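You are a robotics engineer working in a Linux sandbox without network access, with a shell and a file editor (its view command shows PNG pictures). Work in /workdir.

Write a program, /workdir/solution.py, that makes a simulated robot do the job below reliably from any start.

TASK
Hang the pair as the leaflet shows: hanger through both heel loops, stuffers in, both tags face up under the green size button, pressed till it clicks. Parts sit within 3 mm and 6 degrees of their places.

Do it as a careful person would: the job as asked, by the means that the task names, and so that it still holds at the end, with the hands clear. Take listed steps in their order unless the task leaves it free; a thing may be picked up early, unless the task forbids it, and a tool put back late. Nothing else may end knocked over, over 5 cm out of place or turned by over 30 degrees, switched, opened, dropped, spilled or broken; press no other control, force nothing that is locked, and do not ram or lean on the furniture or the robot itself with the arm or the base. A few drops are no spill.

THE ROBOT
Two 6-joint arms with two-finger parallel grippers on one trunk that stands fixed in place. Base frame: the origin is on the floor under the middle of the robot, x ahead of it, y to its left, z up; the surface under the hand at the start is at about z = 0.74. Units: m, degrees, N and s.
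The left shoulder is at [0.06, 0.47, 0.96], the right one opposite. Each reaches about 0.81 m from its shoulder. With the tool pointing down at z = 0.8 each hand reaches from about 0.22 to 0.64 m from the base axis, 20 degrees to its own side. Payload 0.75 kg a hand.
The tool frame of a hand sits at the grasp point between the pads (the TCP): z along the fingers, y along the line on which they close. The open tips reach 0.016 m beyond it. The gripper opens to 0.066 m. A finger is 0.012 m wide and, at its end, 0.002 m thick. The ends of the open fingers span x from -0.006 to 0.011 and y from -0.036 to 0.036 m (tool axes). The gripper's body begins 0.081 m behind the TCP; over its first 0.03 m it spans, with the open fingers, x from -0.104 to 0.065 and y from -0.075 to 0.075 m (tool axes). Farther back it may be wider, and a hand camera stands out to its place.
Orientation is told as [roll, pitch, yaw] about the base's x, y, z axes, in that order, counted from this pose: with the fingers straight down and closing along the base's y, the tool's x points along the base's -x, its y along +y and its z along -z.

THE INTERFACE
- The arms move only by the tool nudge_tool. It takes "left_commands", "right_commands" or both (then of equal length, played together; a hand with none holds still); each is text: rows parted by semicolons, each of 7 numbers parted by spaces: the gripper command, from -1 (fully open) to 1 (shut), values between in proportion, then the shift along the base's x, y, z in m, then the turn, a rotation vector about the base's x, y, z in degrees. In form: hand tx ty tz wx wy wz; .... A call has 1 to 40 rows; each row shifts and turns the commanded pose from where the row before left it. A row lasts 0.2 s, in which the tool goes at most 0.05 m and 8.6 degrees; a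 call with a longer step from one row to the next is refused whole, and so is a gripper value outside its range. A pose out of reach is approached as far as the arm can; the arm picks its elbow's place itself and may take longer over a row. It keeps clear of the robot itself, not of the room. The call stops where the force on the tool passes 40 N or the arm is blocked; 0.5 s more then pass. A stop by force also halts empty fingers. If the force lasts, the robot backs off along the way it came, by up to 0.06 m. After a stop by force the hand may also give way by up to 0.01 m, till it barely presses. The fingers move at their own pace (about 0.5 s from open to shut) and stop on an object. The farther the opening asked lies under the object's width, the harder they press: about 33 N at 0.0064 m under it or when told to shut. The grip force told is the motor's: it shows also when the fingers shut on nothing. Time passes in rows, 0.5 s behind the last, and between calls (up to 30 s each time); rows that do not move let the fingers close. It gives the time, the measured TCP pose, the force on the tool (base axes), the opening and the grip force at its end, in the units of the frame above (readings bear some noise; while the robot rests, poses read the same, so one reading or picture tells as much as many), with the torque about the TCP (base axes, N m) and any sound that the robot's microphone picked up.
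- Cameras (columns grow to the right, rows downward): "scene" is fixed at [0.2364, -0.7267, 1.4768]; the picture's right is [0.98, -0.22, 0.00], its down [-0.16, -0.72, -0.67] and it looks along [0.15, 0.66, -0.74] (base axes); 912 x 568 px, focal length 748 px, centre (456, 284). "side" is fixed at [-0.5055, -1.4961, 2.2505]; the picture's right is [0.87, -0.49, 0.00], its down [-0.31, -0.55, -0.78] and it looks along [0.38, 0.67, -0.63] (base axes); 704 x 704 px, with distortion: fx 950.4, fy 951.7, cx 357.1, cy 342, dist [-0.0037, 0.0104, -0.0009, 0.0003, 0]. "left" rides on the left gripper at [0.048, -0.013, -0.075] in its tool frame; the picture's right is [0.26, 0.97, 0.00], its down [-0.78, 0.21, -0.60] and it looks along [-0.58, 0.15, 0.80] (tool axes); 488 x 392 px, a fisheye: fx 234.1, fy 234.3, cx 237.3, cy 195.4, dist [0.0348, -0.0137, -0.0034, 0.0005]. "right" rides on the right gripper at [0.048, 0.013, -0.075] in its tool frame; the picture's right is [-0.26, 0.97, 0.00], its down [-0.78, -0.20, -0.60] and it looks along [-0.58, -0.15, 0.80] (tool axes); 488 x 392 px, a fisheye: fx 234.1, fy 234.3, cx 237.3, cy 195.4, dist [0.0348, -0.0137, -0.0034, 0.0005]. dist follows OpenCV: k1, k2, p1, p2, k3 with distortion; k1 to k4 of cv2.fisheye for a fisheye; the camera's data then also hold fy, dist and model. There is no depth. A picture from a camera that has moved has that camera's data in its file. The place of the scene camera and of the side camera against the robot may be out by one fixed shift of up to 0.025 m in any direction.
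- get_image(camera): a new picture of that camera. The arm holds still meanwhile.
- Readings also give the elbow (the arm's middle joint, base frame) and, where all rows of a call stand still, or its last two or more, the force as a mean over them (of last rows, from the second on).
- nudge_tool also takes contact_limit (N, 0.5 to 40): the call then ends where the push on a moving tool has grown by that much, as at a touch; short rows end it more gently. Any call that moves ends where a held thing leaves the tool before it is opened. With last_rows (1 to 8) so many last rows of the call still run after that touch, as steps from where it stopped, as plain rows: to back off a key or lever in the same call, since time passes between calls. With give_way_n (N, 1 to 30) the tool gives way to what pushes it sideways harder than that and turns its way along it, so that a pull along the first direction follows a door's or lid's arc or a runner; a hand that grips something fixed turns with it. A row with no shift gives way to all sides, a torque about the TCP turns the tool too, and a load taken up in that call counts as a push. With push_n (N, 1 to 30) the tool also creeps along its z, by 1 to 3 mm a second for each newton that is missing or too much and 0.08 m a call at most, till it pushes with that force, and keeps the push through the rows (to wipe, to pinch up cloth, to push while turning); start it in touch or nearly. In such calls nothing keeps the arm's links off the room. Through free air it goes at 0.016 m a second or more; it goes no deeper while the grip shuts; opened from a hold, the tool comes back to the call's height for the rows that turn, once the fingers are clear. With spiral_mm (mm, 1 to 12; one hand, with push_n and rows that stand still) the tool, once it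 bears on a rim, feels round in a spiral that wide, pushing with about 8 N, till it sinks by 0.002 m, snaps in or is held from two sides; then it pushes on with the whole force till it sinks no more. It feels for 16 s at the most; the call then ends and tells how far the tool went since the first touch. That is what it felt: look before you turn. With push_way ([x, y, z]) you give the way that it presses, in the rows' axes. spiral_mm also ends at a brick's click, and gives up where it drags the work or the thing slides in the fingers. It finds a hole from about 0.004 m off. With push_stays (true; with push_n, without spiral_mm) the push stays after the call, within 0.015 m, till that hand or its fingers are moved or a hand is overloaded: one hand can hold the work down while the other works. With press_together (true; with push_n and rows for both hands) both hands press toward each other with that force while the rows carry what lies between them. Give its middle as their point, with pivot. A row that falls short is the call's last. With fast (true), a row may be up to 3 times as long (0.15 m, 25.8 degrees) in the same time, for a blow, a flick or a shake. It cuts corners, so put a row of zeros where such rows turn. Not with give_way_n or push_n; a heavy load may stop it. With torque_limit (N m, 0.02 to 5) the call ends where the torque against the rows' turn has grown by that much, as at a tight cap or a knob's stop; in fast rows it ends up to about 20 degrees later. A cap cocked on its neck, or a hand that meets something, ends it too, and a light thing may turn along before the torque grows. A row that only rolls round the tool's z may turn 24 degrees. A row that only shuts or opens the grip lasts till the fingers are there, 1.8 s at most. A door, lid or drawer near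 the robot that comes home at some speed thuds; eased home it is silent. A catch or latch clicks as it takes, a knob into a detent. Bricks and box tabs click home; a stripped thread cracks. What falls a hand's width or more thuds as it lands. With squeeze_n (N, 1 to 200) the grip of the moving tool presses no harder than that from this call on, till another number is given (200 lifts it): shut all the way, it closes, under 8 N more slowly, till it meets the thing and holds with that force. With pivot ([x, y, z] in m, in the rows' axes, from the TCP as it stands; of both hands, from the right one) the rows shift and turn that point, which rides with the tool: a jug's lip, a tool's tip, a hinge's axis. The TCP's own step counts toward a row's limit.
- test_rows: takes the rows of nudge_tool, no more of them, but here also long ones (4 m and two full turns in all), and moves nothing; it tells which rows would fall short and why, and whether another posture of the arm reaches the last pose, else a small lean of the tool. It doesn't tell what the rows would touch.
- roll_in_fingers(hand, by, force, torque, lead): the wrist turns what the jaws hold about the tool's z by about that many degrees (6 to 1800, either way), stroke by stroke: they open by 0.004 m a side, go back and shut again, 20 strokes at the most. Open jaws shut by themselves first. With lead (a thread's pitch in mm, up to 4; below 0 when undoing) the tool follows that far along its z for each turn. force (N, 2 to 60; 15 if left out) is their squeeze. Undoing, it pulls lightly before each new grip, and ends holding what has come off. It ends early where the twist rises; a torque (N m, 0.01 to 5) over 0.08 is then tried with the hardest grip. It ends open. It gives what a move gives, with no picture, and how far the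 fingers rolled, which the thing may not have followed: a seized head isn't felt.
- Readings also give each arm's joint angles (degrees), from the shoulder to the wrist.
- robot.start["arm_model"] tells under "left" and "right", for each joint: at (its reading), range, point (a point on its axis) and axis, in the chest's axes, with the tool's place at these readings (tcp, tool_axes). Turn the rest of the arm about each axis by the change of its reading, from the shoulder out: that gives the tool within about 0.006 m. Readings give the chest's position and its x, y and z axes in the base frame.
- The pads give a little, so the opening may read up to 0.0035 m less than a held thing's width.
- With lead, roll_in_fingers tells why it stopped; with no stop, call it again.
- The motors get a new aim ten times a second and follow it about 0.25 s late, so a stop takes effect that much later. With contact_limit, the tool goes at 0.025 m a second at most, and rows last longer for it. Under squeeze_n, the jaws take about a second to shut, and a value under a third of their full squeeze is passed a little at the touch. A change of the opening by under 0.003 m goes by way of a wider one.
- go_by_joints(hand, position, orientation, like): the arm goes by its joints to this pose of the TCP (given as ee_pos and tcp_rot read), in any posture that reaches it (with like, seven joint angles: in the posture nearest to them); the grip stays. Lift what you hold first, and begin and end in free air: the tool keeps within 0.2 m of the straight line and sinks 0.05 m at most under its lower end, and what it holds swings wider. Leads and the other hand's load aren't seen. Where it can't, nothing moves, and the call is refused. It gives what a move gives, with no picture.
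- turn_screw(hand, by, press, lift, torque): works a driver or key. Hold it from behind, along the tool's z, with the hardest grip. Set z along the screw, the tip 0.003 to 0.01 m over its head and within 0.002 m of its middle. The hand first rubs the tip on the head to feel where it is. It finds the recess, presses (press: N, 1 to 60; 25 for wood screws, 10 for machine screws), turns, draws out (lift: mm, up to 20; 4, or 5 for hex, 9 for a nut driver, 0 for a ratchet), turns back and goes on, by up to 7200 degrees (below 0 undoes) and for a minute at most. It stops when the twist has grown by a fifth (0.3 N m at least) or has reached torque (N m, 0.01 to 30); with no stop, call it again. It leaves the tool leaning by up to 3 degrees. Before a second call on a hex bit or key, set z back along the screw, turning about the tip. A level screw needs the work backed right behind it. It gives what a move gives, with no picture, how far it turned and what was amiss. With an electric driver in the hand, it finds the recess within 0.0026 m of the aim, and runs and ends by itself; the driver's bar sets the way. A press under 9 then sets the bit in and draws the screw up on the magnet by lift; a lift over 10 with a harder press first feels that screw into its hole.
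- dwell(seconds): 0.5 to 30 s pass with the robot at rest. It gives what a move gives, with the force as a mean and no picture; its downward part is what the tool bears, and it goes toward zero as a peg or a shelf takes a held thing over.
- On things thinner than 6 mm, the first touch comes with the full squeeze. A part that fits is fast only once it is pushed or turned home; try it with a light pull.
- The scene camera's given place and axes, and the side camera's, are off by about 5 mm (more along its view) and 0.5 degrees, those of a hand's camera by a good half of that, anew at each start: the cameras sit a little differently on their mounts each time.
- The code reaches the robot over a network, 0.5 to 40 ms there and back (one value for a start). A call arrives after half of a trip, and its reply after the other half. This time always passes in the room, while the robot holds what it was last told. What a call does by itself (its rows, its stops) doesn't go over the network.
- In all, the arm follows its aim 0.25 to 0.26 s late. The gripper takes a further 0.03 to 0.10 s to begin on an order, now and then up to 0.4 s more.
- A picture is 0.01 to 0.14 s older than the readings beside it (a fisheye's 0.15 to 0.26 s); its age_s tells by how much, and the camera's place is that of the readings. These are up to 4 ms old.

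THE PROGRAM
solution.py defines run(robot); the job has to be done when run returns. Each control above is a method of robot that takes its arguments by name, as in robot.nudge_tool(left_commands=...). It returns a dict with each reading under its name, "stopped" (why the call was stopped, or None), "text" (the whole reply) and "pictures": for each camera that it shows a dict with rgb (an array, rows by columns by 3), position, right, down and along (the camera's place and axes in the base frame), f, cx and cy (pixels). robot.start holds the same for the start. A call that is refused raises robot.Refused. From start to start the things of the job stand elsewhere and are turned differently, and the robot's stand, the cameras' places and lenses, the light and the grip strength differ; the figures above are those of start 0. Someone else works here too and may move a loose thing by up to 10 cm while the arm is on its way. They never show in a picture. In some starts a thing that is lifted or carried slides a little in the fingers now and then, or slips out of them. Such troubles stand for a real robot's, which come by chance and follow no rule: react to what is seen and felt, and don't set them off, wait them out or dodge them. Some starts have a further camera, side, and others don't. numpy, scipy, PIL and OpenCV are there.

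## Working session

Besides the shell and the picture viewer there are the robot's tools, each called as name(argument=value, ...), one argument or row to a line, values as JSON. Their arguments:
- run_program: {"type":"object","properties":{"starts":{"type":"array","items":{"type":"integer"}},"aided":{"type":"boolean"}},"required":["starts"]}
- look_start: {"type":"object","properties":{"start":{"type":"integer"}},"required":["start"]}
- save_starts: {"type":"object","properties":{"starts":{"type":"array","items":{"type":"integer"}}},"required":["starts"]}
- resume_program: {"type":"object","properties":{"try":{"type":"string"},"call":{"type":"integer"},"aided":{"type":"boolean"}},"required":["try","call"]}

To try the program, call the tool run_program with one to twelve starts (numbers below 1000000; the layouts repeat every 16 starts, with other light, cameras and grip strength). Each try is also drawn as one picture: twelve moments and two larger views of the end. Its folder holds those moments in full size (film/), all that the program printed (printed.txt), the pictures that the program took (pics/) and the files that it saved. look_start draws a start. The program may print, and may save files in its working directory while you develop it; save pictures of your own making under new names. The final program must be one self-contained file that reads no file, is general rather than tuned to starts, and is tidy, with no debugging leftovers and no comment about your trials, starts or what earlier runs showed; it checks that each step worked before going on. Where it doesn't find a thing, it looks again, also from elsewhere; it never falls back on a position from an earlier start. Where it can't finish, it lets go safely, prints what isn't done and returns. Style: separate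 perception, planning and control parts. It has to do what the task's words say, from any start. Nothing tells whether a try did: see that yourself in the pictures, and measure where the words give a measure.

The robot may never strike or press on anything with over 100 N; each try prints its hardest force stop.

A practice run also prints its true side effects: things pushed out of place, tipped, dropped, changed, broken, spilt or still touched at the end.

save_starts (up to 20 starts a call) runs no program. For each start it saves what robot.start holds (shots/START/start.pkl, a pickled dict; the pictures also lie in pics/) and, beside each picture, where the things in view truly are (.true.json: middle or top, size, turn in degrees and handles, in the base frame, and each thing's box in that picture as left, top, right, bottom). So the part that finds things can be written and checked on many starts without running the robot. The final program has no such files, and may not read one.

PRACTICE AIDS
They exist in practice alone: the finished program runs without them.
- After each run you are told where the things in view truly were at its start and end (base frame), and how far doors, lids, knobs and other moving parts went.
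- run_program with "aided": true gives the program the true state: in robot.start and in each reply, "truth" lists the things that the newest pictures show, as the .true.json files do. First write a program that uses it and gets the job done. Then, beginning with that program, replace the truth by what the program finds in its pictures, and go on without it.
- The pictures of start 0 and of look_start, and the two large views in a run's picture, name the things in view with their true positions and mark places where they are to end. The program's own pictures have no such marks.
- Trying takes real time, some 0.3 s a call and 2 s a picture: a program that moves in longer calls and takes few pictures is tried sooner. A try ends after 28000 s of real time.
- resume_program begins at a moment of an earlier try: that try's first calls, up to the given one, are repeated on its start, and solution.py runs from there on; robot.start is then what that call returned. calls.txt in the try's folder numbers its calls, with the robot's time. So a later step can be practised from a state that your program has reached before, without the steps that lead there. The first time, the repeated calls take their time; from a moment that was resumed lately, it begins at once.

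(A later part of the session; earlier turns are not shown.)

```bash
cd /workdir; cat src/60_plan*
```

```text
# ======================================================================================
# Planning: room for the hand
# ======================================================================================

FINE_GRID = Grid(2 * MM)
FINGER_POINTS = FINGERS[1].surface(3.5 * MM)
HAND_POINTS = HAND.surface(13 * MM)


def finger_points(gap):
    """Points all over both fingers, in the tool frame."""
    one = FINGER_POINTS + (0, gap / 2, 0)
    return np.vstack([one, one * (1, -1, 1)])


def apply_each(poses, points):
    return points @ poses[..., :3, :3].swapaxes(-1, -2) + poses[..., None, :3, 3]


class Obstacles:
    """A height map of bodies, given as (kind, pose), and of a scene's unknown things and the
    deck; grown by a few margins."""

    MARGINS = np.array([0, 2, 4, 8, 14, 22]) * MM

    def __init__(self, bodies, scene=None):
        heights = np.zeros(FINE_GRID.shape, np.float32)
        if scene:
            others = scene.table.heights()
            others[SEARCH_GRID.centres(0)[:, 0].reshape(others.shape) < DECK_EDGE] = DECK_TOP
            heights = cv2.resize(np.float32(np.where(others > TABLE_Z, others, 0)), FINE_GRID.shape[::-1],
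                                 interpolation=cv2.INTER_NEAREST)
        for kind, pose in bodies:
            points = apply(pose, kind.skin)
            np.maximum.at(heights, FINE_GRID.index(points), np.float32(points[:, 2]))
        self.layers = []
        for margin in self.MARGINS:
            disc = cv2.getStructuringElement(cv2.MORPH_ELLIPSE, (2 * round(margin / FINE_GRID.cell) + 1,) * 2)
            self.layers.append(cv2.dilate(heights, disc) + margin)

    def room(self, points):
        """The widest margin that each set of points keeps from the obstacles; negative if none."""
        cells = FINE_GRID.index(points)
        room = np.full(points.shape[:-2], -MM)
        for margin, layer in zip(self.MARGINS, self.layers):
            room = np.where(np.all(points[..., 2] > layer[cells], axis=-1), margin, room)
        return room

    def hand_cost(self, poses, gap):
        """What the tightness of a hand at these poses costs; infinite where it would touch."""
        body, fingers = apply_each(poses, HAND_POINTS), apply_each(poses, finger_points(gap))
        tips = finger_points(gap)[:, 2] > 0
        rooms = [np.minimum(self.room(body), body[..., 2].min(axis=-1) - TABLE_Z),
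                 self.room(fingers[..., ~tips, :]), self.room(fingers[..., tips, :])]
        costs = [(np.inf, 14, 5, 1.5, 0.2, 0), (np.inf, 4, 1.5, 0.3, 0, 0), (3, 1, 0.4, 0.1, 0, 0)]
        total = np.where(fingers[..., 2].min(axis=-1) > TABLE_Z - 1.5 * MM, 0.0, np.inf)
        for room, cost in zip(rooms, costs):
            total = total + np.r_[np.inf, cost][np.searchsorted(self.MARGINS, room + 1e-9)]
        return total


def standing_bodies(scene, without=()):
    """The things that stand about; a lost one counts where it was last seen."""
    return [(thing.kind, thing.pose) for thing in scene.things if not thing.held and thing not in without]


# ======================================================================================
# Planning: paths, as joint readings for each row of a call
# ======================================================================================

def eased(twist, step):
    """Shares of a move, slow at both ends, in rows of about that length at most."""
    length = max(np.linalg.norm(twist[:3]) / step, np.linalg.norm(twist[3:]) / min(7 * DEG, 10 * step))
    even = np.linspace(0, 1, max(2, math.ceil(1.3 * length + 1)))[1:]
    return even - 0.5 * np.sin(2 * math.pi * even) / (2 * math.pi)


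def straight_path(tool, start, end, step):
    twist = twist_between(start, end)
    return tool.readings_for(np.array([twisted(start, share * twist) for share in eased(twist, step)]))


def swing_path(tool, first, last, step):
    """All joints turn evenly."""
    speed = tool.linkage.jacobian((first + last) / 2) * (last - first)
    twist = np.r_[np.linalg.norm(speed[:3], axis=1), np.abs(speed[3:]).sum(axis=1) * 0.8]
    return first + eased(twist, step)[:, None] * (last - first)


def free_path(scene, tool, end, step=0.03):
    """Up, across and down to a pose, as low as keeps the hand and its load clear; None if no
    height does."""
    obstacles, load = Obstacles(standing_bodies(scene), scene), scene.load_of(tool)
    points = np.vstack([HAND_POINTS, finger_points(tool.gap)] + ([apply(load.local, load.kind.hull)] if load else []))
    ends = tool.pose, end
    for height in min(pose[2, 3] for pose in ends) + np.arange(0, 0.36, 0.02):
        first, last = (np.clip(tool.readings_for(raised(pose, max(0, height - pose[2, 3]))),
                               JOINT_LOW - 6 * DEG, JOINT_HIGH + 3 * DEG) for pose in ends)
        across = swing_path(tool, first, last, step)
        poses = np.array([tool.pose_at(row) for row in [first, *swing_path(tool, first, last, 0.015)]])
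        cloud = apply_each(poses, points)
        if obstacles.room(cloud).min() >= Obstacles.MARGINS[-1] and cloud[..., 2].min() > TABLE_Z + 0.015:
            legs = [(ends[0], poses[0]), (poses[-1], end)]
            up, down = (straight_path(tool, a, b, 0.7 * step)[:None if np.abs(a - b).max() > MM else 0] for a, b in legs)
            return np.vstack([up, across, down])
    return None


def parking_pose(tool):
    """Folded over the deck, out of the other arm's way and of the cameras' sight."""
    return tool.pose_at(np.array([-80 * tool.linkage.side, -25, 122, 0, 83, 0]) * DEG)


def lookout_pose(tool, spot, height=0.2):
    """A pose from which the hand's camera sees a spot of the table, or None."""
    away = spot[:2] - tool.linkage.shoulder[:2]
    heading = math.atan2(away[1], away[0])
    for pitch, back in itertools.product((0, -15, -30), (0.05, 0.1, 0.15, 0.2, 0.25)):
        pose = frame((*(spot[:2] - back * unit(away)), TABLE_Z + height),
                     rot_z(heading) @ rot_y(pitch * DEG) @ TOOL_DOWN)
        if joint_room(tool.readings_for(pose)) > 5 * DEG and back >= -0.004 * pitch:
            return pose
    return None


# ======================================================================================
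# Planning: grasps
# ======================================================================================

@dataclass
class Grasp:
    """The tool's pose in a part's frame, the part's width there, how wide to open for it, and
    whether the fingertips must bear on what the part lies on."""
    pose: np.ndarray
    width: float
    opening: float
    cost: float
    on_surface: bool = False


def pinch(x, z, heading, pitch, roll, width, spare, cost=0.0):
    """A grasp with the middle of the fingertips at (x, 0, z) in the part's frame; in millimetres
    and degrees.  A negative pitch leans the hand toward its camera."""
    turn = rot_z(heading * DEG) @ rot_x(roll * DEG) @ rot_y(pitch * DEG) @ TOOL_DOWN
    pose = frame(np.array([x, 0, z]) * MM - turn @ FINGERTIP, turn)
    return Grasp(pose, width * MM, min(FULL_GAP, (width + 2 * spare) * MM),
                 cost + (pitch / 25) ** 2 + (roll / 6) ** 2)


def shows_point(grasp, point):
    """Whether a point of the part (millimetres) lies within the hand camera's picture."""
    seen = apply(inverse(grasp.pose), np.array(point) * MM) - (0.048, 0, -0.075)
    return -100 * DEG < math.atan2(seen[0], seen[2]) < 2 * DEG


def grasps_of(kind):
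    pitches, headings = range(-55, 46, 5) if kind.lying_height else range(-45, 41, 5), range(0, 360, 15)

    def sine(degrees):
        return abs(math.sin(degrees * DEG))

    if kind is HANGER:
        return [pinch(-28.1, 7 + 4 * sine(pitch), heading, pitch, 0, 6.8, 7, 0.5 * sine(heading) ** 2)
                for heading in headings for pitch in pitches]
    if kind is BUTTON:
        return [pinch(0, 6 + 3 * sine(pitch), heading, pitch, 0, 18.6, 7) for heading in headings for pitch in pitches]
    if kind is STUFFER:
        return [pinch(0, 52, heading, pitch, roll, 39.6 if heading % 180 else 30.8, 5, 0.5 * bool(heading % 180))
                for heading in (0, 90, 180, 270) for pitch in pitches for roll in (-8, 0, 8)]
    if kind in SHOES:
        grasps = [pinch(x, z, heading, pitch, roll, 58, 8, (64 - x) / 20 + (z - 48) / 5)
                  for x, z in ((48, 48), (56, 48), (64, 48), (40, 55), (52, 55))
                  for heading in (0, 180) for pitch in range(-60, 36, 5) for roll in range(-15, 16, 5)]
        for grasp in grasps:
            grasp.cost += 0 if shows_point(grasp, (0, 0, 72)) else 2.5
        return [grasp for grasp in grasps if apply(grasp.pose, [0, 0, -0.015])[0] < 0.071]
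    overhanging = [pinch(-36, -3 - 20 * sine(roll), heading, pitch, roll, 40, 4, abs(roll) / 4)
                   for heading in (0, 180) for pitch in pitches for roll in (-8, -4, 0, 4, 8)]
    return overhanging + [replace(pinch(x, 1.8 + 5 * sine(pitch), heading, pitch, 0, 40, 4, 5 + abs(pitch) / 4),
                                  on_surface=True)
                          for x in (-36, -24) for heading in (0, 180) for pitch in range(-20, 21, 5)]


GRASPS = {kind: grasps_of(kind) for kind in (HANGER, STUFFER, BUTTON) + SHOES + TAGS}


def reach_cost(tool, poses):
    """What nearness to the joints' limits costs at these tool poses; infinite beyond them.
    A nearly straight elbow makes the hand unsteady."""
    readings = tool.readings_for(poses)
    room, bend = joint_room(readings), readings[..., 2] - JOINT_LOW[2]
    cost = 3 * np.maximum(1 - room / (14 * DEG), 0) ** 2 + 7 * np.maximum(1 - bend / (50 * DEG), 0) ** 2
    return np.where(room > 0, cost, np.inf)


def standing_cost(tool, kind, poses, obstacles, wanted=True):
    """For each (wanted) grasp of a kind, the cost of holding the part at the worst of these poses."""
    grasps = GRASPS[kind]
    hands = np.array(poses)[:, None] @ np.array([grasp.pose for grasp in grasps])
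    lifted = hands.copy()
    lifted[..., 2, 3] += 0.03
    cost = np.where(wanted, np.maximum(reach_cost(tool, hands), reach_cost(tool, lifted)).max(axis=0), np.inf)
    openings = np.array([grasp.opening for grasp in grasps])
    for opening in np.unique(openings):
        chosen = np.isfinite(cost) & (openings == opening)
        if chosen.any():
            cost[chosen] += obstacles.hand_cost(hands[:, chosen], opening).max(axis=0)
    return cost


def picking_cost(tool, kind, pose, obstacles):
    return standing_cost(tool, kind, [pose], obstacles) + [grasp.cost for grasp in GRASPS[kind]]


# ======================================================================================
# Planning: where the parts go, and how they get there
# ======================================================================================

@dataclass
class Goal:
    """A part's place on a base (None for the room), and the shifts from it, in the base's axes,
    by way of which the part comes in."""
    base: Thing
    local: np.ndarray
    approach: np.ndarray = field(default_factory=lambda: np.array([(0, 0, 20), (0, 0, 4)]) * MM)

    @property
    def pose(self):
        return self.local if self.base is None else self.base.pose @ self.local

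    def off(self, shift):
        """The pose moved by a shift in the base's axes."""
        return shifted(self.pose, shift if self.base is None else self.base.pose[:3, :3] @ shift)

    def track(self):
        """The poses that the part passes at its lowest."""
        entry = self.approach[0] * (1, 1, 0)
        return [self.off(share * entry) for share in ((1, 0.5, 0) if entry.any() else (0,))]

    def variants(self, kind):
        """The same place with the part turned in each way that makes no difference."""
        count = min(24, round(2 * math.pi / kind.period))
        return [Goal(self.base, self.local @ flat(0, 0, 0, 2 * math.pi * k / count), self.approach)
                for k in range(count)]

    def shifts_left(self, thing):
        """The shifts that a thing has yet to pass; fewer if it already is on the way in, or seated."""
        offset = apply(self.local, (inverse(self.pose) @ thing.pose)[:3, 3]) - self.local[:3, 3]
        entry = self.approach[1]
        aside = offset - entry * np.clip(offset @ entry / (entry @ entry), 0, 1)
        if self.base is None or np.linalg.norm(aside) > 8 * MM or max(self.miss(thing)[1:]) > 25 * DEG:
            return self.approach
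        if np.linalg.norm(offset) > 8 * MM:
            return self.approach[1:]
        return self.approach[:0] if offset[2] < 4 * MM < self.approach[-1, 2] else self.approach[-1:]

    def offset(self, thing):
        """Where a thing's middle is, from where it should be."""
        return thing.middle - apply(self.pose, thing.kind.mesh.centre)

    def miss(self, thing):
        """How far a thing is from the place: its middle's distance, its turn and its tilt."""
        error = inverse(self.pose) @ thing.pose
        return np.linalg.norm(self.offset(thing)), abs(wrap(yaw_of(error), thing.kind.period)), tilt_of(error)


@dataclass(eq=False)
class Step:
    """A step of the leaflet: a kind of part, its place on the jig, the step that it rests on."""
    kind: Kind
    on_jig: np.ndarray
    base: "Step"
    approach: list
    thing: Thing = None

    def planned_goal(self, scene):
        return Goal(scene.one(JIG), self.on_jig, np.array(self.approach) * MM)

    def goal(self, scene):
        """The place as it follows from where the base truly lies.  The hanger has play on its
        pins; the tags keep square to the jig."""
        if self.base is None:
            return self.planned_goal(scene)
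        base, local = self.base.thing, inverse(self.base.on_jig) @ self.on_jig
        if base.kind is HANGER:
            local = local @ flat(0, 0, 0, -yaw_of(inverse(scene.one(JIG).pose) @ base.pose))
        return Goal(base, local, np.array(self.approach) * MM)


def leaflet_steps():
    def from_above(*heights):
        return [(0, 0, height) for height in heights]

    hanger = Step(HANGER, place(0, 0, 70), None, from_above(36, 14))
    shoes = [Step(kind, place(18, 43 * side, 0), None,
                  [(-1, 36 * side, 30), (-1, 29 * side, 2.5), (-1, 14 * side, 2.5), (0, 0, 2.5)])
             for kind, side in zip(SHOES, (1, -1))]
    stuffers = [Step(STUFFER, shoe.on_jig @ place(47.5, 0, 22.5), shoe, from_above(76, 56, 9)) for shoe in shoes]
    return [hanger, *shoes, *stuffers,
            Step(KRAFT_TAG, place(-28.1, 0, 74, -90), hanger, from_above(38, 20)),
            Step(BARCODE_TAG, place(-28.1, 0, 75, 90), hanger, from_above(38, 19)),
            Step(BUTTON, place(-28.1, 0, 76), hanger, from_above(36, 17))]


@dataclass
class Carry:
    """One pick and place."""
    thing: Thing
    tool: Tool
    grasp: Grasp
    goal: Goal
    cost: float


class Planner:
    """Chooses the next carry toward a step, minding the steps still to come."""

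    EASY, RELAY = 7.0, 4.0

    def __init__(self, scene, steps):
        self.scene, self.steps = scene, steps
        self.failures = []

    def take_stock(self):
        """Notes for each step which part, if any, lies at or about its place."""
        for step in self.steps:
            step.thing = None
            for thing in self.scene.all(step.kind) if step.base is None or step.base.thing else ():
                goal = step.goal(self.scene)
                if thing.found and not thing.held and np.linalg.norm((inverse(goal.pose) @ thing.pose)[:3, 3]) < 0.016:
                    step.thing = thing
                    thing.attach(goal.base)

    def candidates(self, step):
        """The things that could serve for a step."""
        if step.thing:
            return [step.thing]
        return [thing for thing in self.scene.all(step.kind) if all(other.thing is not thing for other in self.steps)]

    def is_loose(self, thing):
        return not thing.held and thing.kind is not JIG and all(step.thing is not thing for step in self.steps)

    def loose_things(self):
        return [thing for thing in self.scene.things if thing.found and thing.kind in GRASPS and self.is_loose(thing)]

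    def open_steps(self):
        return [step for step in self.steps if step.thing is None]

    def zones(self, steps):
        return [(step.kind, pose) for step in steps for pose in step.planned_goal(self.scene).track()]

    def obstacles(self, without, extra=()):
        without = without + [rider for thing in without if thing for rider in self.scene.riders(thing)]
        return Obstacles(standing_bodies(self.scene, without) + list(extra), self.scene)

    def obstacles_at(self, step):
        """What will stand about when the time of that step has come."""
        earlier = [other for other in self.steps[:self.steps.index(step)] if other.thing is None]
        return self.obstacles(self.loose_things() + [step.thing],
                              [(other.kind, other.planned_goal(self.scene).pose) for other in earlier])

    def distrust(self, thing, tool):
        """For each grasp, a cost for being like those with which this hand failed on the thing."""
        turns = np.array([grasp.pose[:3, :3] for grasp in GRASPS[thing.kind]])
        return sum(2.5 * (np.sum(turns * failure.grasp.pose[:3, :3], axis=(1, 2)) > 1 + 2 * math.cos(18 * DEG))
                   for failure in self.failures if failure.thing is thing and failure.tool is tool)

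    def direct(self, thing, start, goal, obstacles, goal_obstacles):
        """The cheapest way for one hand to take a part from a pose to a goal, or None."""
        best, kind = None, thing.kind
        for tool in self.scene.tools.values():
            picking = picking_cost(tool, kind, start, obstacles) + self.distrust(thing, tool)
            for variant in goal.variants(kind):
                wanted = picking < (best.cost if best else np.inf)
                costs = picking + standing_cost(tool, kind, variant.track(), goal_obstacles, wanted)
                index = np.argmin(costs)
                cost = costs[index] + 0.1 * abs(wrap(yaw_of(variant.pose) - yaw_of(start)))
                if cost < (best.cost if best else np.inf):
                    best = Carry(thing, tool, GRASPS[kind][index], variant, cost)
        return best

    def free_places(self, thing, obstacles):
        """Poses where a part can wait: well clear of everything, and a tag on a pedestal."""
        scene, kind = self.scene, thing.kind
        if kind in TAGS:
            middle = flat(*kind.mesh.centre[:2])
            poses = np.array([scene.one(REST).pose @ ON_REST[tag] @ middle @ place(0, 0, 0, turn) @ inverse(middle)
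                              for tag in TAGS for turn in range(0, 360, 15)])
            return poses[obstacles.room(apply_each(poses, kind.hull) + 4.3 * MM * UP) >= 4 * MM]
        taken = (obstacles.layers[0][::2, ::2] > 0) | ~scene.table.support()
        room = cv2.distanceTransform(np.uint8(~taken), cv2.DIST_L2, 5) * SEARCH_GRID.cell
        poses = np.array([flat(x, y, TABLE_Z, yaw) for x in np.arange(0.26, 0.66, 0.035)
                          for y in np.arange(-0.6, 0.6, 0.035) for yaw in np.arange(0, kind.period - 1e-9, 20 * DEG)])
        outline = cv2.convexHull(np.float32(kind.hull[:, :2]))[:, 0]
        points = np.vstack([level(outline, 0), kind.hull[::25]])
        return poses[room[SEARCH_GRID.index(apply_each(poses, points))].min(axis=1) > 0.03]

    def relay(self, thing, step, waits):
        """The first leg of the cheapest way to a step's place by a free place, or None.  A thing
        that waits there keeps out of the way of the steps before its own."""
        kind, start, goal = thing.kind, thing.pose, step.planned_goal(self.scene)
        now, then = self.obstacles([thing]), self.obstacles_at(step)
        meanwhile = self.obstacles([thing], self.zones(self.open_steps())) if waits else now
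        places = self.free_places(thing, meanwhile)
        hands = np.array([grasp.pose for grasp in GRASPS[kind]])
        own = np.array([grasp.cost for grasp in GRASPS[kind]])

        def estimate(tool, costs):
            """For each place, the cost of the best grasp that also reaches it."""
            usable = np.argsort(costs)[:np.isfinite(costs).sum()]
            usable = usable[np.unique(np.geomspace(1, len(usable) + 1e-6, 50).astype(int)) - 1] if len(usable) else usable
            return (reach_cost(tool, places[:, None] @ hands[usable]) + costs[usable]).min(axis=1, initial=np.inf)

        tools = self.scene.tools.values()
        first = np.min([estimate(tool, picking_cost(tool, kind, start, now)) for tool in tools], 0)
        second = np.min([estimate(tool, own + standing_cost(tool, kind, variant.track(), then))
                         for tool in tools for variant in goal.variants(kind)[:2]], 0)
        detour = sum(np.linalg.norm(places[:, :2, 3] - end[:2, 3], axis=1) for end in (start, goal.pose))
        bounds, best = first + second + detour, None
        for index in np.argsort(bounds)[:20]:
            if bounds[index] >= (best.cost - 0.5 if best else np.inf):
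                break
            leg = self.direct(thing, start, Goal(None, places[index]), now, now)
            onward = leg and self.direct(thing, leg.goal.pose, goal, meanwhile if waits else then, then)
            if onward and leg.cost + onward.cost + detour[index] < (best.cost if best else np.inf):
                best = Carry(thing, leg.tool, leg.grasp, leg.goal, leg.cost + onward.cost + detour[index])
        return best

    def placing_cost(self, thing, poses):
        """What it costs to bring a held thing to each of these poses, as it sits in the fingers."""
        hands = np.array(poses) @ inverse(thing.local)
        return reach_cost(thing.parent, hands) + self.obstacles([]).hand_cost(hands, thing.parent.gap + 0.01)

    def resting_place(self, thing):
        """The handiest free place for putting down a held thing, or None."""
        places = self.free_places(thing, self.obstacles([]))
        costs = (reach_cost(thing.parent, places @ inverse(thing.local))
                 + 5 * np.linalg.norm(places[:, :3, 3] - thing.pose[:3, 3], axis=1))
        places, costs = (array[np.argsort(costs)[:60]] for array in (places, costs))
        costs = costs + self.placing_cost(thing, places) if len(places) else costs
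        return Goal(None, places[np.argmin(costs)]) if np.isfinite(costs).any() else None

    def landings(self, thing):
        """Poses on top of other things in which a part may have landed, falling from where it is."""
        heights, poses = self.obstacles([thing]).layers[0], []
        for x, y in itertools.product((0, -0.02, 0.02), repeat=2):
            pose = settled(shifted(thing.pose, (x, y, 0)), np.eye(4))
            z = np.percentile(heights[FINE_GRID.index(apply(pose, thing.kind.hull))], 75)
            if TABLE_Z + 3 * MM < z < thing.pose[2, 3] + 0.01:
                poses.append(raised(pose, z))
        return poses

    def ease_of_picking(self, thing, obstacles):
        return min(picking_cost(tool, thing.kind, thing.pose, obstacles).min() for tool in self.scene.tools.values())

    def crowding(self, thing):
        """The loose neighbour that makes a thing hard to pick up, if there is one."""
        cost = self.ease_of_picking(thing, self.obstacles([thing]))
        for other in self.loose_things() if cost > self.EASY else ():
            if other is not thing and np.linalg.norm(other.middle - thing.middle) < 0.2:
                if self.ease_of_picking(thing, self.obstacles([thing, other])) < cost - 6:
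                    return other
        return None

    def in_the_way(self, thing, step):
        """A loose thing that lies where the step's part must go, or that it would hem in."""
        goal = step.planned_goal(self.scene)
        zone = Obstacles(self.zones([step]))
        for other in self.loose_things():
            if other is thing or np.linalg.norm(other.middle - apply(goal.pose, step.kind.mesh.centre)) > 0.25:
                continue
            if step.kind in SHOES and zone.room(apply(other.pose, other.kind.hull)) < 14 * MM:
                return other
            hemmed = self.ease_of_picking(other, self.obstacles([other, thing], [(step.kind, goal.pose)]))
            if hemmed > self.EASY and hemmed > self.ease_of_picking(other, self.obstacles([other, thing])) + 6:
                return other
        return None

    def put_aside(self, thing, depth=2):
        """The carry that takes a thing, or first what hems it in, out of the way."""
        neighbour = depth and self.crowding(thing)
        carry = neighbour and self.put_aside(neighbour, depth - 1)
        return carry or self.relay(thing, [step for step in self.open_steps() if step.kind is thing.kind][-1], True)

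    def next_carry(self, step):
        """The next carry toward a step; None if there is no way."""
        options = []
        for thing in self.candidates(step):
            obstacles = self.obstacles([thing])
            carry = self.direct(thing, thing.pose, step.goal(self.scene), obstacles, obstacles)
            options.append((carry.cost if carry else np.inf, thing, carry))
        cost, thing, carry = min(options, key=lambda option: option[0])
        blocker = None if step.thing else self.in_the_way(thing, step) or self.crowding(thing)
        aside = blocker and self.put_aside(blocker)
        if aside or cost < self.EASY or step.thing:
            return aside or carry
        relay = self.relay(thing, step, False)
        return relay if relay and relay.cost + self.RELAY < cost else carry
```

```bash
cd /workdir; cat src/70_control*; 
```

```text
# ======================================================================================
# Control: the arms
# ======================================================================================

class Setback(Exception):
    """A move did not turn out as planned; the job looks again and tries anew."""


class Surprise(Setback):
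    """Things do not lie as the plan took them to."""


class Slip(Setback):
    """A held part is no longer where it should be in the fingers."""


@dataclass
class Focus:
    """What counts in a move: a spot in the tool frame, and turns as they show this far from it."""
    spot: np.ndarray
    size: float = 36 * MM

    def weights(self, pose):
        """Turns a twist of the tool at this pose into the errors that count; height counts less."""
        return np.r_[1, 1, 0.55, [self.size] * 3][:, None] * lever(pose[:3, :3] @ self.spot)


ON_FINGERTIPS = Focus(FINGERTIP)


class Arm:
    """Moves one arm.  Its joints sag and stick: each follows only while its command leads it by
    more than a dead band, whose edges are modelled and then trimmed by the readings.  At rest
    the command lies in the middle of the band, where the joint does not creep."""

    GIVE = np.array([0.35, 0.165, 0.12, 0.6, 0.6, 0.6]) * DEG
    STICKING = np.array([0.08, 0.55, 0.36, 0.08, 0.12, 0.08]) * DEG
    STICKING_BY_LOAD = np.array([0, 0.07, 0, 0, 0, 0]) * DEG
    LEARNING = np.array([0.15, 0.45, 0.3, 0.15, 0.15, 0.15])
    SCATTER = np.array([0.03, 0.1, 0.15, 0.03, 0.03, 0.03]) * DEG
    WIGGLE = np.array([0, 0.7, 0, 0, 0, 0]) * DEG
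    OUT_OF_STEP = 0.6 * DEG

    def __init__(self, robot, scene, hand):
        self.robot, self.scene, self.hand, self.tool = robot, scene, hand, scene.tools[hand]
        self.command, self.trim = self.readings.copy(), np.zeros((2, 6))
        self.posture = list(robot.start[hand + "_joint angles"])
        self.grip, self.held_gap = -1.0, 0.0

    @property
    def readings(self):
        return self.tool.joints.readings

    def _command_for(self, readings, way):
        """At the edge of the band for joints that move this way, in its middle for those that rest."""
        torques = self.tool.linkage.weight_torques(readings)
        sticking = self.STICKING + self.STICKING_BY_LOAD * np.abs(torques)
        low, high = self.trim + (-sticking, sticking)
        return readings - self.GIVE * torques + (high + low) / 2 + way * (high - low) / 2

    def _call(self, control, **arguments):
        """Makes a call and takes in its readings.  Returns what went wrong, or None."""
        try:
            reply = control(**arguments)
        except self.robot.Refused as refusal:
            return str(refusal)
        self.scene.listen(reply["text"])
        self.posture = list(reply[self.hand + "_joint angles"])
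        for hand, tool in self.scene.tools.items():
            tool.read(read_pose(reply, hand))
            tool.gap = reply[hand + "_finger_gap"]
        return reply["stopped"]

    def hold_still(self):
        """Commands the present pose outright, as the robot changes its command at stops and limits."""
        command = self._command_for(self.readings, 0)
        pose = self.tool.linkage.forward(command)
        angles = Rotation.from_matrix(pose[:3, :3] @ TOOL_DOWN).as_euler("xyz", degrees=True)
        if not self._call(self.robot.go_by_joints, hand=self.hand, position=pose[:3, 3].tolist(),
                          orientation=angles.tolist(), like=self.posture):
            self.command = command

    def _send(self, commands, **options):
        """Sends joint commands as rows of tool motion."""
        rows, pose = [], self.tool.linkage.forward(self.command)
        for command in commands:
            twist = twist_between(pose, self.tool.linkage.forward(command))
            pose = twisted(pose, twist)
            parts = max(1, math.ceil(max(np.linalg.norm(twist[:3]) / 0.048, np.linalg.norm(twist[3:]) / (8.4 * DEG))))
            numbers = np.r_[self.grip, twist[:3] / parts, twist[3:] / parts / DEG]
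            rows += [" ".join("%.6f" % number for number in numbers)] * parts
        self.command = commands[-1]
        for first in range(0, len(rows), 40):
            text = "; ".join(rows[first:first + 40])
            trouble = self._call(self.robot.nudge_tool, **{self.hand + "_commands": text}, **options)
            if trouble:
                self.command = self.readings
                self.hold_still()
                raise Setback("the %s arm was stopped: %s" % (self.hand, trouble))

    def follow(self, path, learn=True):
        """Leads the joints along a path of readings.  Learning is for moves in free air."""
        aim, way, commands = self.readings, np.zeros(6), []
        for target in path:
            step = target - aim
            moves = np.abs(step) > np.where(step * way > 0, 0, 0.02 * DEG)
            way = np.where(moves, np.sign(step), way)
            if not commands and len(path) > 1:
                commands.append(self._command_for(aim, 0.8 * way))
            aim = np.where(moves, target, aim)
            commands.append(self._command_for(aim, way))
        # The robot passes over very small steps; a wiggle within the shoulder's band makes it take them.
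        rest = self._command_for(aim, 0)
        self._send(commands + ([commands[-1]] if way[1] else [commands[-1] - self.WIGGLE]) + [rest])
        if learn:
            error = aim - self.readings
            share = np.where([way < 0, way > 0], 1, np.where(self.STICKING > 0.3 * DEG, 0.3 * np.abs(way), 1))
            self.trim += self.LEARNING * share * np.clip(error, -self.OUT_OF_STEP, self.OUT_OF_STEP)
            self.trim = np.clip(self.trim, -1.2 * DEG, 1.2 * DEG)
            if np.abs(error).max() > self.OUT_OF_STEP or len(path) > 12:
                self.hold_still()

    def _fine_step(self, target, focus):
        """The joint step that best reaches the target.  The shoulder and the elbow move
        inexactly, so they stay put where the others can do without them."""
        jacobian = focus.weights(self.tool.pose) @ self.tool.linkage.jacobian(self.readings)
        error = jacobian @ (target - self.readings)
        doubt = (self.SCATTER * np.linalg.norm(jacobian, axis=0)) ** 2
        options = []
        for shoulder, elbow in itertools.product((0, 1), repeat=2):
            free = np.array([1, shoulder, elbow, 1, 1, 1])
            step = np.linalg.lstsq(jacobian * free, error, rcond=1e-9)[0] * free
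            options.append((np.sum((error - jacobian @ step) ** 2) + doubt @ free, step))
        return min(options, key=lambda option: option[0])[1]

    def distance_to(self, pose, focus=ON_FINGERTIPS):
        return np.linalg.norm(focus.weights(self.tool.pose) @ twist_between(self.tool.pose, pose))

    def reach(self, pose, tolerance, focus=ON_FINGERTIPS, step=8 * MM, tries=6, learn=True):
        """Goes straight to a pose and works off what the soft joints leave."""
        if joint_room(self.tool.readings_for(pose)) < -9 * DEG:
            raise Setback("a pose is out of the %s arm's reach" % self.hand)
        for _ in range(tries):
            distance = self.distance_to(pose, focus)
            if distance < tolerance:
                break
            if distance > 5 * MM:
                self.follow(straight_path(self.tool, self.tool.pose, pose, step), learn)
            else:
                self.follow([self.readings + self._fine_step(self.tool.readings_for(pose), focus)], learn)

    def travel(self, pose):
        """Goes to a pose over whatever is in between."""
        path = free_path(self.scene, self.tool, pose)
        if path is None:
            raise Setback("the %s hand has no free path" % self.hand)
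        self.follow(path)

    def rise(self, height):
        """Goes up, drawing in where the arm is at its limit."""
        readings = self.tool.readings_for(raised(self.tool.pose, height))
        top = self.tool.pose_at(np.clip(readings, JOINT_LOW - 8 * DEG, JOINT_HIGH + 6 * DEG))
        self.follow(straight_path(self.tool, self.tool.pose, top, 12 * MM))

    def push_down(self, force):
        """Bears down on the fingertips with about that force, without pushing sideways."""
        wrench = np.r_[-force * UP, np.cross(self.tool.pose[:3, :3] @ FINGERTIP, -force * UP)]
        bend = self.GIVE * (self.tool.linkage.jacobian(self.readings).T @ wrench)
        goal = self._command_for(self.readings, np.clip(bend / (0.3 * DEG), -1, 1)) + bend
        self._send([(self.command + goal) / 2, goal])

    def open_to(self, gap):
        self.grip = 1 - 2 * gap / FULL_GAP
        self._send([self.command])

    def shut(self, force):
        self.grip = 1.0
        self._send([self.command] * 2, squeeze_n=force)

    def has_lost_its_load(self):
        return self.tool.gap < self.held_gap - max(2.5 * MM, 0.2 * self.held_gap)
```

```bash
cd /workdir; cat src/80_job*
```

```text
# ======================================================================================
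# Control: the job
# ======================================================================================

# How a kind is handled: the squeeze (N); the height over its place at which it is let go, and
# how much higher will do; how exactly it is led; the spot of it and the distance from there
# that count (all millimetres).
Handling = collections.namedtuple("Handling", "squeeze drop slack tolerance spot size")
HANDLING = {HANGER: Handling(25, 0.0, 2.0, 1.0, (0, 0, 0), 30), BUTTON: Handling(25, 0.0, 1.0, 1.0, (0, 0, 0), 20),
            STUFFER: Handling(12, 2.5, 2.0, 1.3, (0, 0, 15), 30),
            **dict.fromkeys(SHOES, Handling(25, 1.0, 1.0, 1.5, (40, 0, 55), 50)),
            **dict.fromkeys(TAGS, Handling(12, 0.5, 5.0, 1.0, (0, 0, 0), 25))}


class Job:
    """Works through the leaflet, looking after every move."""

    MOST_TRIES, MOST_CORRECTIONS = 10, 2

    def __init__(self, robot):
        self.robot, self.scene = robot, Scene(robot.start)
        self.arms = {hand: Arm(robot, self.scene, hand) for hand in HANDS}
        self.fixed_cameras = [name for name in self.scene.cameras if name not in HANDS]
        self.steps = leaflet_steps()
        self.planner = Planner(self.scene, self.steps)
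        self.origin = self.hand_origin = None

    # ---- looking ----

    def look(self, camera, *watched):
        picture = Picture(self.robot.get_image(camera=camera)["pictures"][camera])
        return self.scene.take_in(camera, picture, watched)

    def audit(self, camera, *watched):
        """Takes a picture.  A loose thing that seems gone from its place is checked with the fixed
        cameras, and looked for anew unless they show it there."""
        sightings = self.look(camera, *watched)
        doubted = [thing for thing, sighting in sightings.items() if self.planner.is_loose(thing)
                   and (sighting.refuted or thing in watched and not sighting.good and not sighting.hidden)]
        others = [other for other in self.fixed_cameras if other != camera]
        for other in others:
            second = self.look(other) if doubted else {}
            doubted = [thing for thing in doubted if thing not in second or not second[thing].good]
        self.discover(doubted, others + [camera])
        return sightings

    def missing(self):
        return [thing for thing in self.scene.things if not thing.found and (thing.parent is None or thing.parent.found)]

    def discover(self, things, cameras):
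        for thing in things:
            if self.scene.discover(thing, cameras) and thing.kind in SHOES:
                for camera in cameras:
                    self.weigh_side(camera, thing)

    def weigh_side(self, camera, shoe):
        if not any(step.thing for step in self.steps if step.kind in SHOES):
            self.scene.weigh_side(camera, shoe)

    def survey(self):
        cameras = self.fixed_cameras + list(HANDS)
        for camera in cameras:
            self.scene.take_in(camera, Picture(self.robot.start["pictures"][camera]))
        self.discover(self.missing(), cameras)
        for camera in cameras:
            self.scene.map_table(camera)
        for arm in self.arms.values():
            arm.hold_still()
        self.look_round()
        for camera in self.fixed_cameras:
            self.scene.map_table(camera)

    def look_round(self):
        """Clears the fixed cameras' view and looks in their pictures for what is missing."""
        for arm in self.arms.values():
            self.park(arm)
        for camera in self.fixed_cameras:
            self.look(camera)
        self.discover(self.missing(), self.fixed_cameras)

    def search(self, thing):
        """Looks for a thing from ever more places, first where it was last seen."""
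        last = thing.middle[:2]
        spots = [np.array([x, y]) for x in (0.3, 0.55) for y in (0.0, -0.3, 0.3, -0.55, 0.55)]
        self.look_round()
        thing.may_have_toppled = True
        for spot in [last] + sorted(spots, key=lambda spot: np.linalg.norm(spot - last)):
            arm = self.arms["left" if spot[1] > 0 else "right"]
            pose = lookout_pose(arm.tool, spot)
            if not thing.found and pose is not None and spot[0] > DECK_EDGE:
                self.give_way_to(arm)
                arm.travel(pose)
                self.look(arm.hand)
                self.discover(self.missing(), [arm.hand])
        if not thing.found:
            raise Setback("the %s is nowhere to be seen" % thing.name)

    # ---- moving ----

    def is_parked(self, arm):
        return arm.distance_to(parking_pose(arm.tool)) < 0.04

    def park(self, arm):
        if not self.is_parked(arm):
            arm.travel(parking_pose(arm.tool))

    def give_way_to(self, arm):
        for other in self.arms.values():
            if other is not arm:
                self.park(other)

    def steer(self, arm, aim, tolerance, check, focus=ON_FINGERTIPS):
        """Moves and looks in turns until the tool is at the pose that aim() gives."""
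        for patience in (1, 1.15, 1.3, 1.6, 2, 2.5):
            arm.reach(aim(), 0.8 * patience * tolerance, focus)
            check()
            if arm.distance_to(aim(), focus) < patience * tolerance:
                return
        raise Setback("the %s hand does not get to its place" % arm.hand)

    # ---- picking ----

    def pick(self, arm, thing, grasp):
        kind, planned = thing.kind, {other: other.pose for other in self.scene.things if other.found}
        seen = []

        def aim(height):
            return lambda: raised(thing.pose @ grasp.pose, height)

        def check():
            seen.append(self.audit(arm.hand, thing)[thing].good)
            for other, pose in planned.items():
                distance, turn, tilt = Goal(None, pose).miss(other)
                if not other.found or distance > 0.02 or max(turn, tilt) > 15 * DEG:
                    raise Surprise("the %s has moved" % other.name)

        def make_sure():
            if not any(seen):
                raise Setback("the hand's camera does not make out the %s" % thing.name)

        above = apply(thing.pose, kind.hull)[:, 2].max() - apply(thing.pose @ grasp.pose, FINGERTIP)[2]
        arm.grip = 1 - 2 * grasp.opening / FULL_GAP
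        arm.travel(aim(above + 0.04)())
        thing.loosen(0.2 * thing.leeway() * (thing.parent is None))
        check()
        if not any(seen):
            arm.reach(aim(above + 0.02)(), 3 * MM)
            check()
        make_sure()
        if kind in SHOES:
            self.weigh_side(arm.hand, thing)
            if thing.kind is not kind:
                raise Surprise("this is the other shoe")
        self.steer(arm, aim(min(above, 0.022) + 8 * MM), 1.8 * MM, check)
        self.steer(arm, aim(0), 1.2 * MM, check)
        if grasp.on_surface:
            arm.push_down(6)
        arm.shut(HANDLING[kind].squeeze)
        arm.held_gap = arm.tool.gap
        if abs(arm.tool.gap - grasp.width + 1.5 * MM) > 2.6 * MM + 0.08 * grasp.width:
            arm.open_to(grasp.opening)
            raise Setback("the grip on the %s is amiss" % thing.name)
        self.origin, self.hand_origin = Goal(thing.parent, thing.local), arm.tool.pose
        thing.attach(arm.tool)
        thing.loosen(0.1 * thing.leeway())
        self.check_load(arm, thing)

    def check_load(self, arm, thing):
        """Measures how the part now sits in the fingers."""
        thing.loosen(0.003 * thing.leeway())
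        seen = not arm.has_lost_its_load() and self.look(arm.hand, thing)[thing].good
        if not seen:
            arm.shut(HANDLING[thing.kind].squeeze)
        if arm.has_lost_its_load() or not (seen or self.scene.refind_load(arm.tool)):
            raise Slip("the %s has slipped" % thing.name)

    # ---- placing ----

    def bring(self, arm, thing, goal, check):
        """Leads a held part in by its approach and down to its place."""
        handling = HANDLING[thing.kind]
        focus = Focus(apply(thing.local, np.array(handling.spot) * MM), handling.size * MM)
        tolerance = (handling.tolerance if goal.base else 2.0) * MM

        def aim(shift):
            return lambda: goal.off(shift) @ inverse(thing.local)

        shifts = goal.shifts_left(thing)
        if len(shifts) == len(goal.approach):
            arm.rise(0.025)
            check()
            arm.travel(aim(shifts[0])())
            check()
            if not np.isfinite(self.planner.placing_cost(thing, goal.track()).max()):
                raise Slip("the %s sits too crooked in the fingers" % thing.name)
            shifts = shifts[1:]
        for shift in shifts:
            self.steer(arm, aim(shift), tolerance, check, focus)
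        arm.reach(aim(handling.drop * MM * UP)(), 0.8 * tolerance, focus, tries=4, learn=False)
        check()

    def put(self, arm, thing, goal):
        """Brings a part to its place, anew until it sits well."""
        handling, presses = HANDLING[thing.kind], thing.kind is BUTTON and goal.base
        for allowed in np.array([1.3, 1.5, 1.8, 2.1, 2.5]) * MM * (1 if goal.base else 2):
            try:
                self.bring(arm, thing, goal, lambda: self.check_load(arm, thing))
                offset = goal.offset(thing) - handling.drop * MM * UP
                if presses:
                    self.press(arm, thing, offset)
                elif np.linalg.norm(offset[:2]) < allowed and abs(offset[2]) < allowed + handling.slack * MM:
                    return
            except Slip:
                raise
            except Setback:
                arm.shut(handling.squeeze)
                self.check_load(arm, thing)
            if presses and self.scene.latched:
                return
        raise Setback("the %s does not go home" % thing.name)

    def press(self, arm, thing, offset):
        """Presses the button, if it sits on the stud, ever harder until it has clicked."""
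        for force in range(8, 33, 6) if offset[2] < 10 * MM or self.scene.latched else ():
            arm.push_down(force)
            if self.scene.latched:
                break
        arm.push_down(0)
        self.check_load(arm, thing)

    def let_go(self, arm, thing, goal, opening):
        arm.open_to(opening)
        thing.settle(goal.base, goal.local)
        arm.rise(apply(thing.pose, thing.kind.hull)[:, 2].max() - apply(arm.tool.pose, FINGERTIP)[2] + 0.02)
        sighting = self.look(arm.hand, thing)[thing]
        if not sighting.good and not sighting.hidden:
            self.find_fallen(arm, thing, [(goal.base, raised(thing.local, height)) for height in (0, 8 * MM)])

    def carry_out(self, carry, step):
        arm, thing, goal = self.arms[carry.tool.hand], carry.thing, carry.goal
        self.give_way_to(arm)
        self.pick(arm, thing, carry.grasp)
        step.thing = None
        if thing.kind is BUTTON:
            self.scene.latched = False
        if goal.base and goal.base.kind is not JIG:
            goal.base.loosen(np.diag(sigmas((0.4, 0.4, 0.1), (0.1, 0.1, 1.2)) ** 2))
        self.put(arm, thing, goal)
        self.let_go(arm, thing, goal, carry.grasp.opening)

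    # ---- setbacks ----

    def find_fallen(self, arm, thing, leads):
        """Looks for a part that has not stayed where it was, first at these leads."""
        self.scene.lose(thing)
        thing.leads, thing.may_have_toppled = leads, True
        cameras = [arm.hand] + self.fixed_cameras
        for camera in cameras:
            self.look(camera)
        self.discover([thing], cameras)

    def give_up_load(self, arm, thing, places):
        """Opens a hand that holds its part badly or not at all, and looks where that has gone."""
        leads = [(place.base, place.local) for place in places if np.linalg.norm(place.offset(thing)[:2]) < 0.04]
        leads += [(None, pose) for pose in self.planner.landings(thing)]
        if not arm.has_lost_its_load():
            arm.open_to(min(FULL_GAP, arm.tool.gap + 0.012))
        self.scene.lose(thing)
        arm.rise(0.05)
        arm.open_to(0.05)
        self.find_fallen(arm, thing, leads)

    def unload(self, arm, thing, step):
        """Sets down what a hand still holds: where it is, if that is its place or where it came
        from; else on a free place; else with the hand back where it took hold."""
        arm.shut(HANDLING[thing.kind].squeeze)
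        places = [step.goal(self.scene)] * (thing.kind is step.kind) + [self.origin]
        if arm.has_lost_its_load():
            return self.give_up_load(arm, thing, places)
        fast = thing.kind is BUTTON and self.scene.latched
        goal = next((place for place in places if fast or place.miss(thing)[0] < 5 * MM), None)
        if goal is None:
            goal = self.planner.resting_place(thing)
            if goal is None:
                arm.rise(0.025)
                arm.travel(raised(self.hand_origin, 0.04))
                arm.reach(raised(self.hand_origin, 3 * MM), 2 * MM, tries=2, learn=False)
                return self.give_up_load(arm, thing, places)
            self.bring(arm, thing, goal, lambda: self.look(arm.hand, thing))
        self.let_go(arm, thing, goal, min(FULL_GAP, arm.tool.gap + 0.012))

    def recover(self, step):
        """Gets the hands empty and clear."""
        for arm in self.arms.values():
            for _ in range(4):
                try:
                    load = self.scene.load_of(arm.tool)
                    if load:
                        self.unload(arm, load, step)
                    if not self.is_parked(arm):
                        arm.rise(0.04)
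                    break
                except Setback:
                    arm.hold_still()

    # ---- the steps ----

    def is_done(self, step, leniency=1):
        if step.thing is None or not step.thing.found:
            return False
        distance, turn, tilt = step.goal(self.scene).miss(step.thing)
        if step.kind is BUTTON:
            return self.scene.latched
        return distance < 2.7 * MM * leniency and max(turn, tilt) < 5 * DEG * leniency

    def advance(self, step):
        """Makes one carry toward a step."""
        self.audit("scene")
        for thing in [self.scene.one(JIG)] + self.planner.candidates(step):
            if not thing.found:
                self.search(thing)
        self.planner.take_stock()
        if self.is_done(step):
            return
        carry = self.planner.next_carry(step)
        if carry is None:
            raise Setback("no hand can bring the %s" % step.kind.name)
        try:
            self.carry_out(carry, step)
        except Setback as setback:
            self.planner.failures += [] if isinstance(setback, Surprise) else [carry]
            raise

    def work(self):
        """Always turns to the first step that is not done, until none is left or one will not go.
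        A part that stays a little off after a few corrections is left so."""
        tries, corrections = collections.Counter(), collections.Counter()
        while True:
            self.planner.take_stock()
            step = next((step for step in self.steps
                         if not self.is_done(step, 1 if corrections[step] < self.MOST_CORRECTIONS else 2.5)), None)
            if step is None or tries[step] == self.MOST_TRIES:
                return
            tries[step] += 1
            corrections[step] += self.is_done(step, 2.5)
            try:
                self.advance(step)
            except Setback:
                self.recover(step)

    def do(self):
        for stage in (self.survey, self.work, self.look_round):
            try:
                stage()
            except Setback:
                self.recover(self.steps[0])
        undone = [step.kind.name for step in self.steps if not self.is_done(step)]
        print("Not done: " + ", ".join(undone) if undone else "The pair is hung.")


def run(robot):
    Job(robot).do()
```

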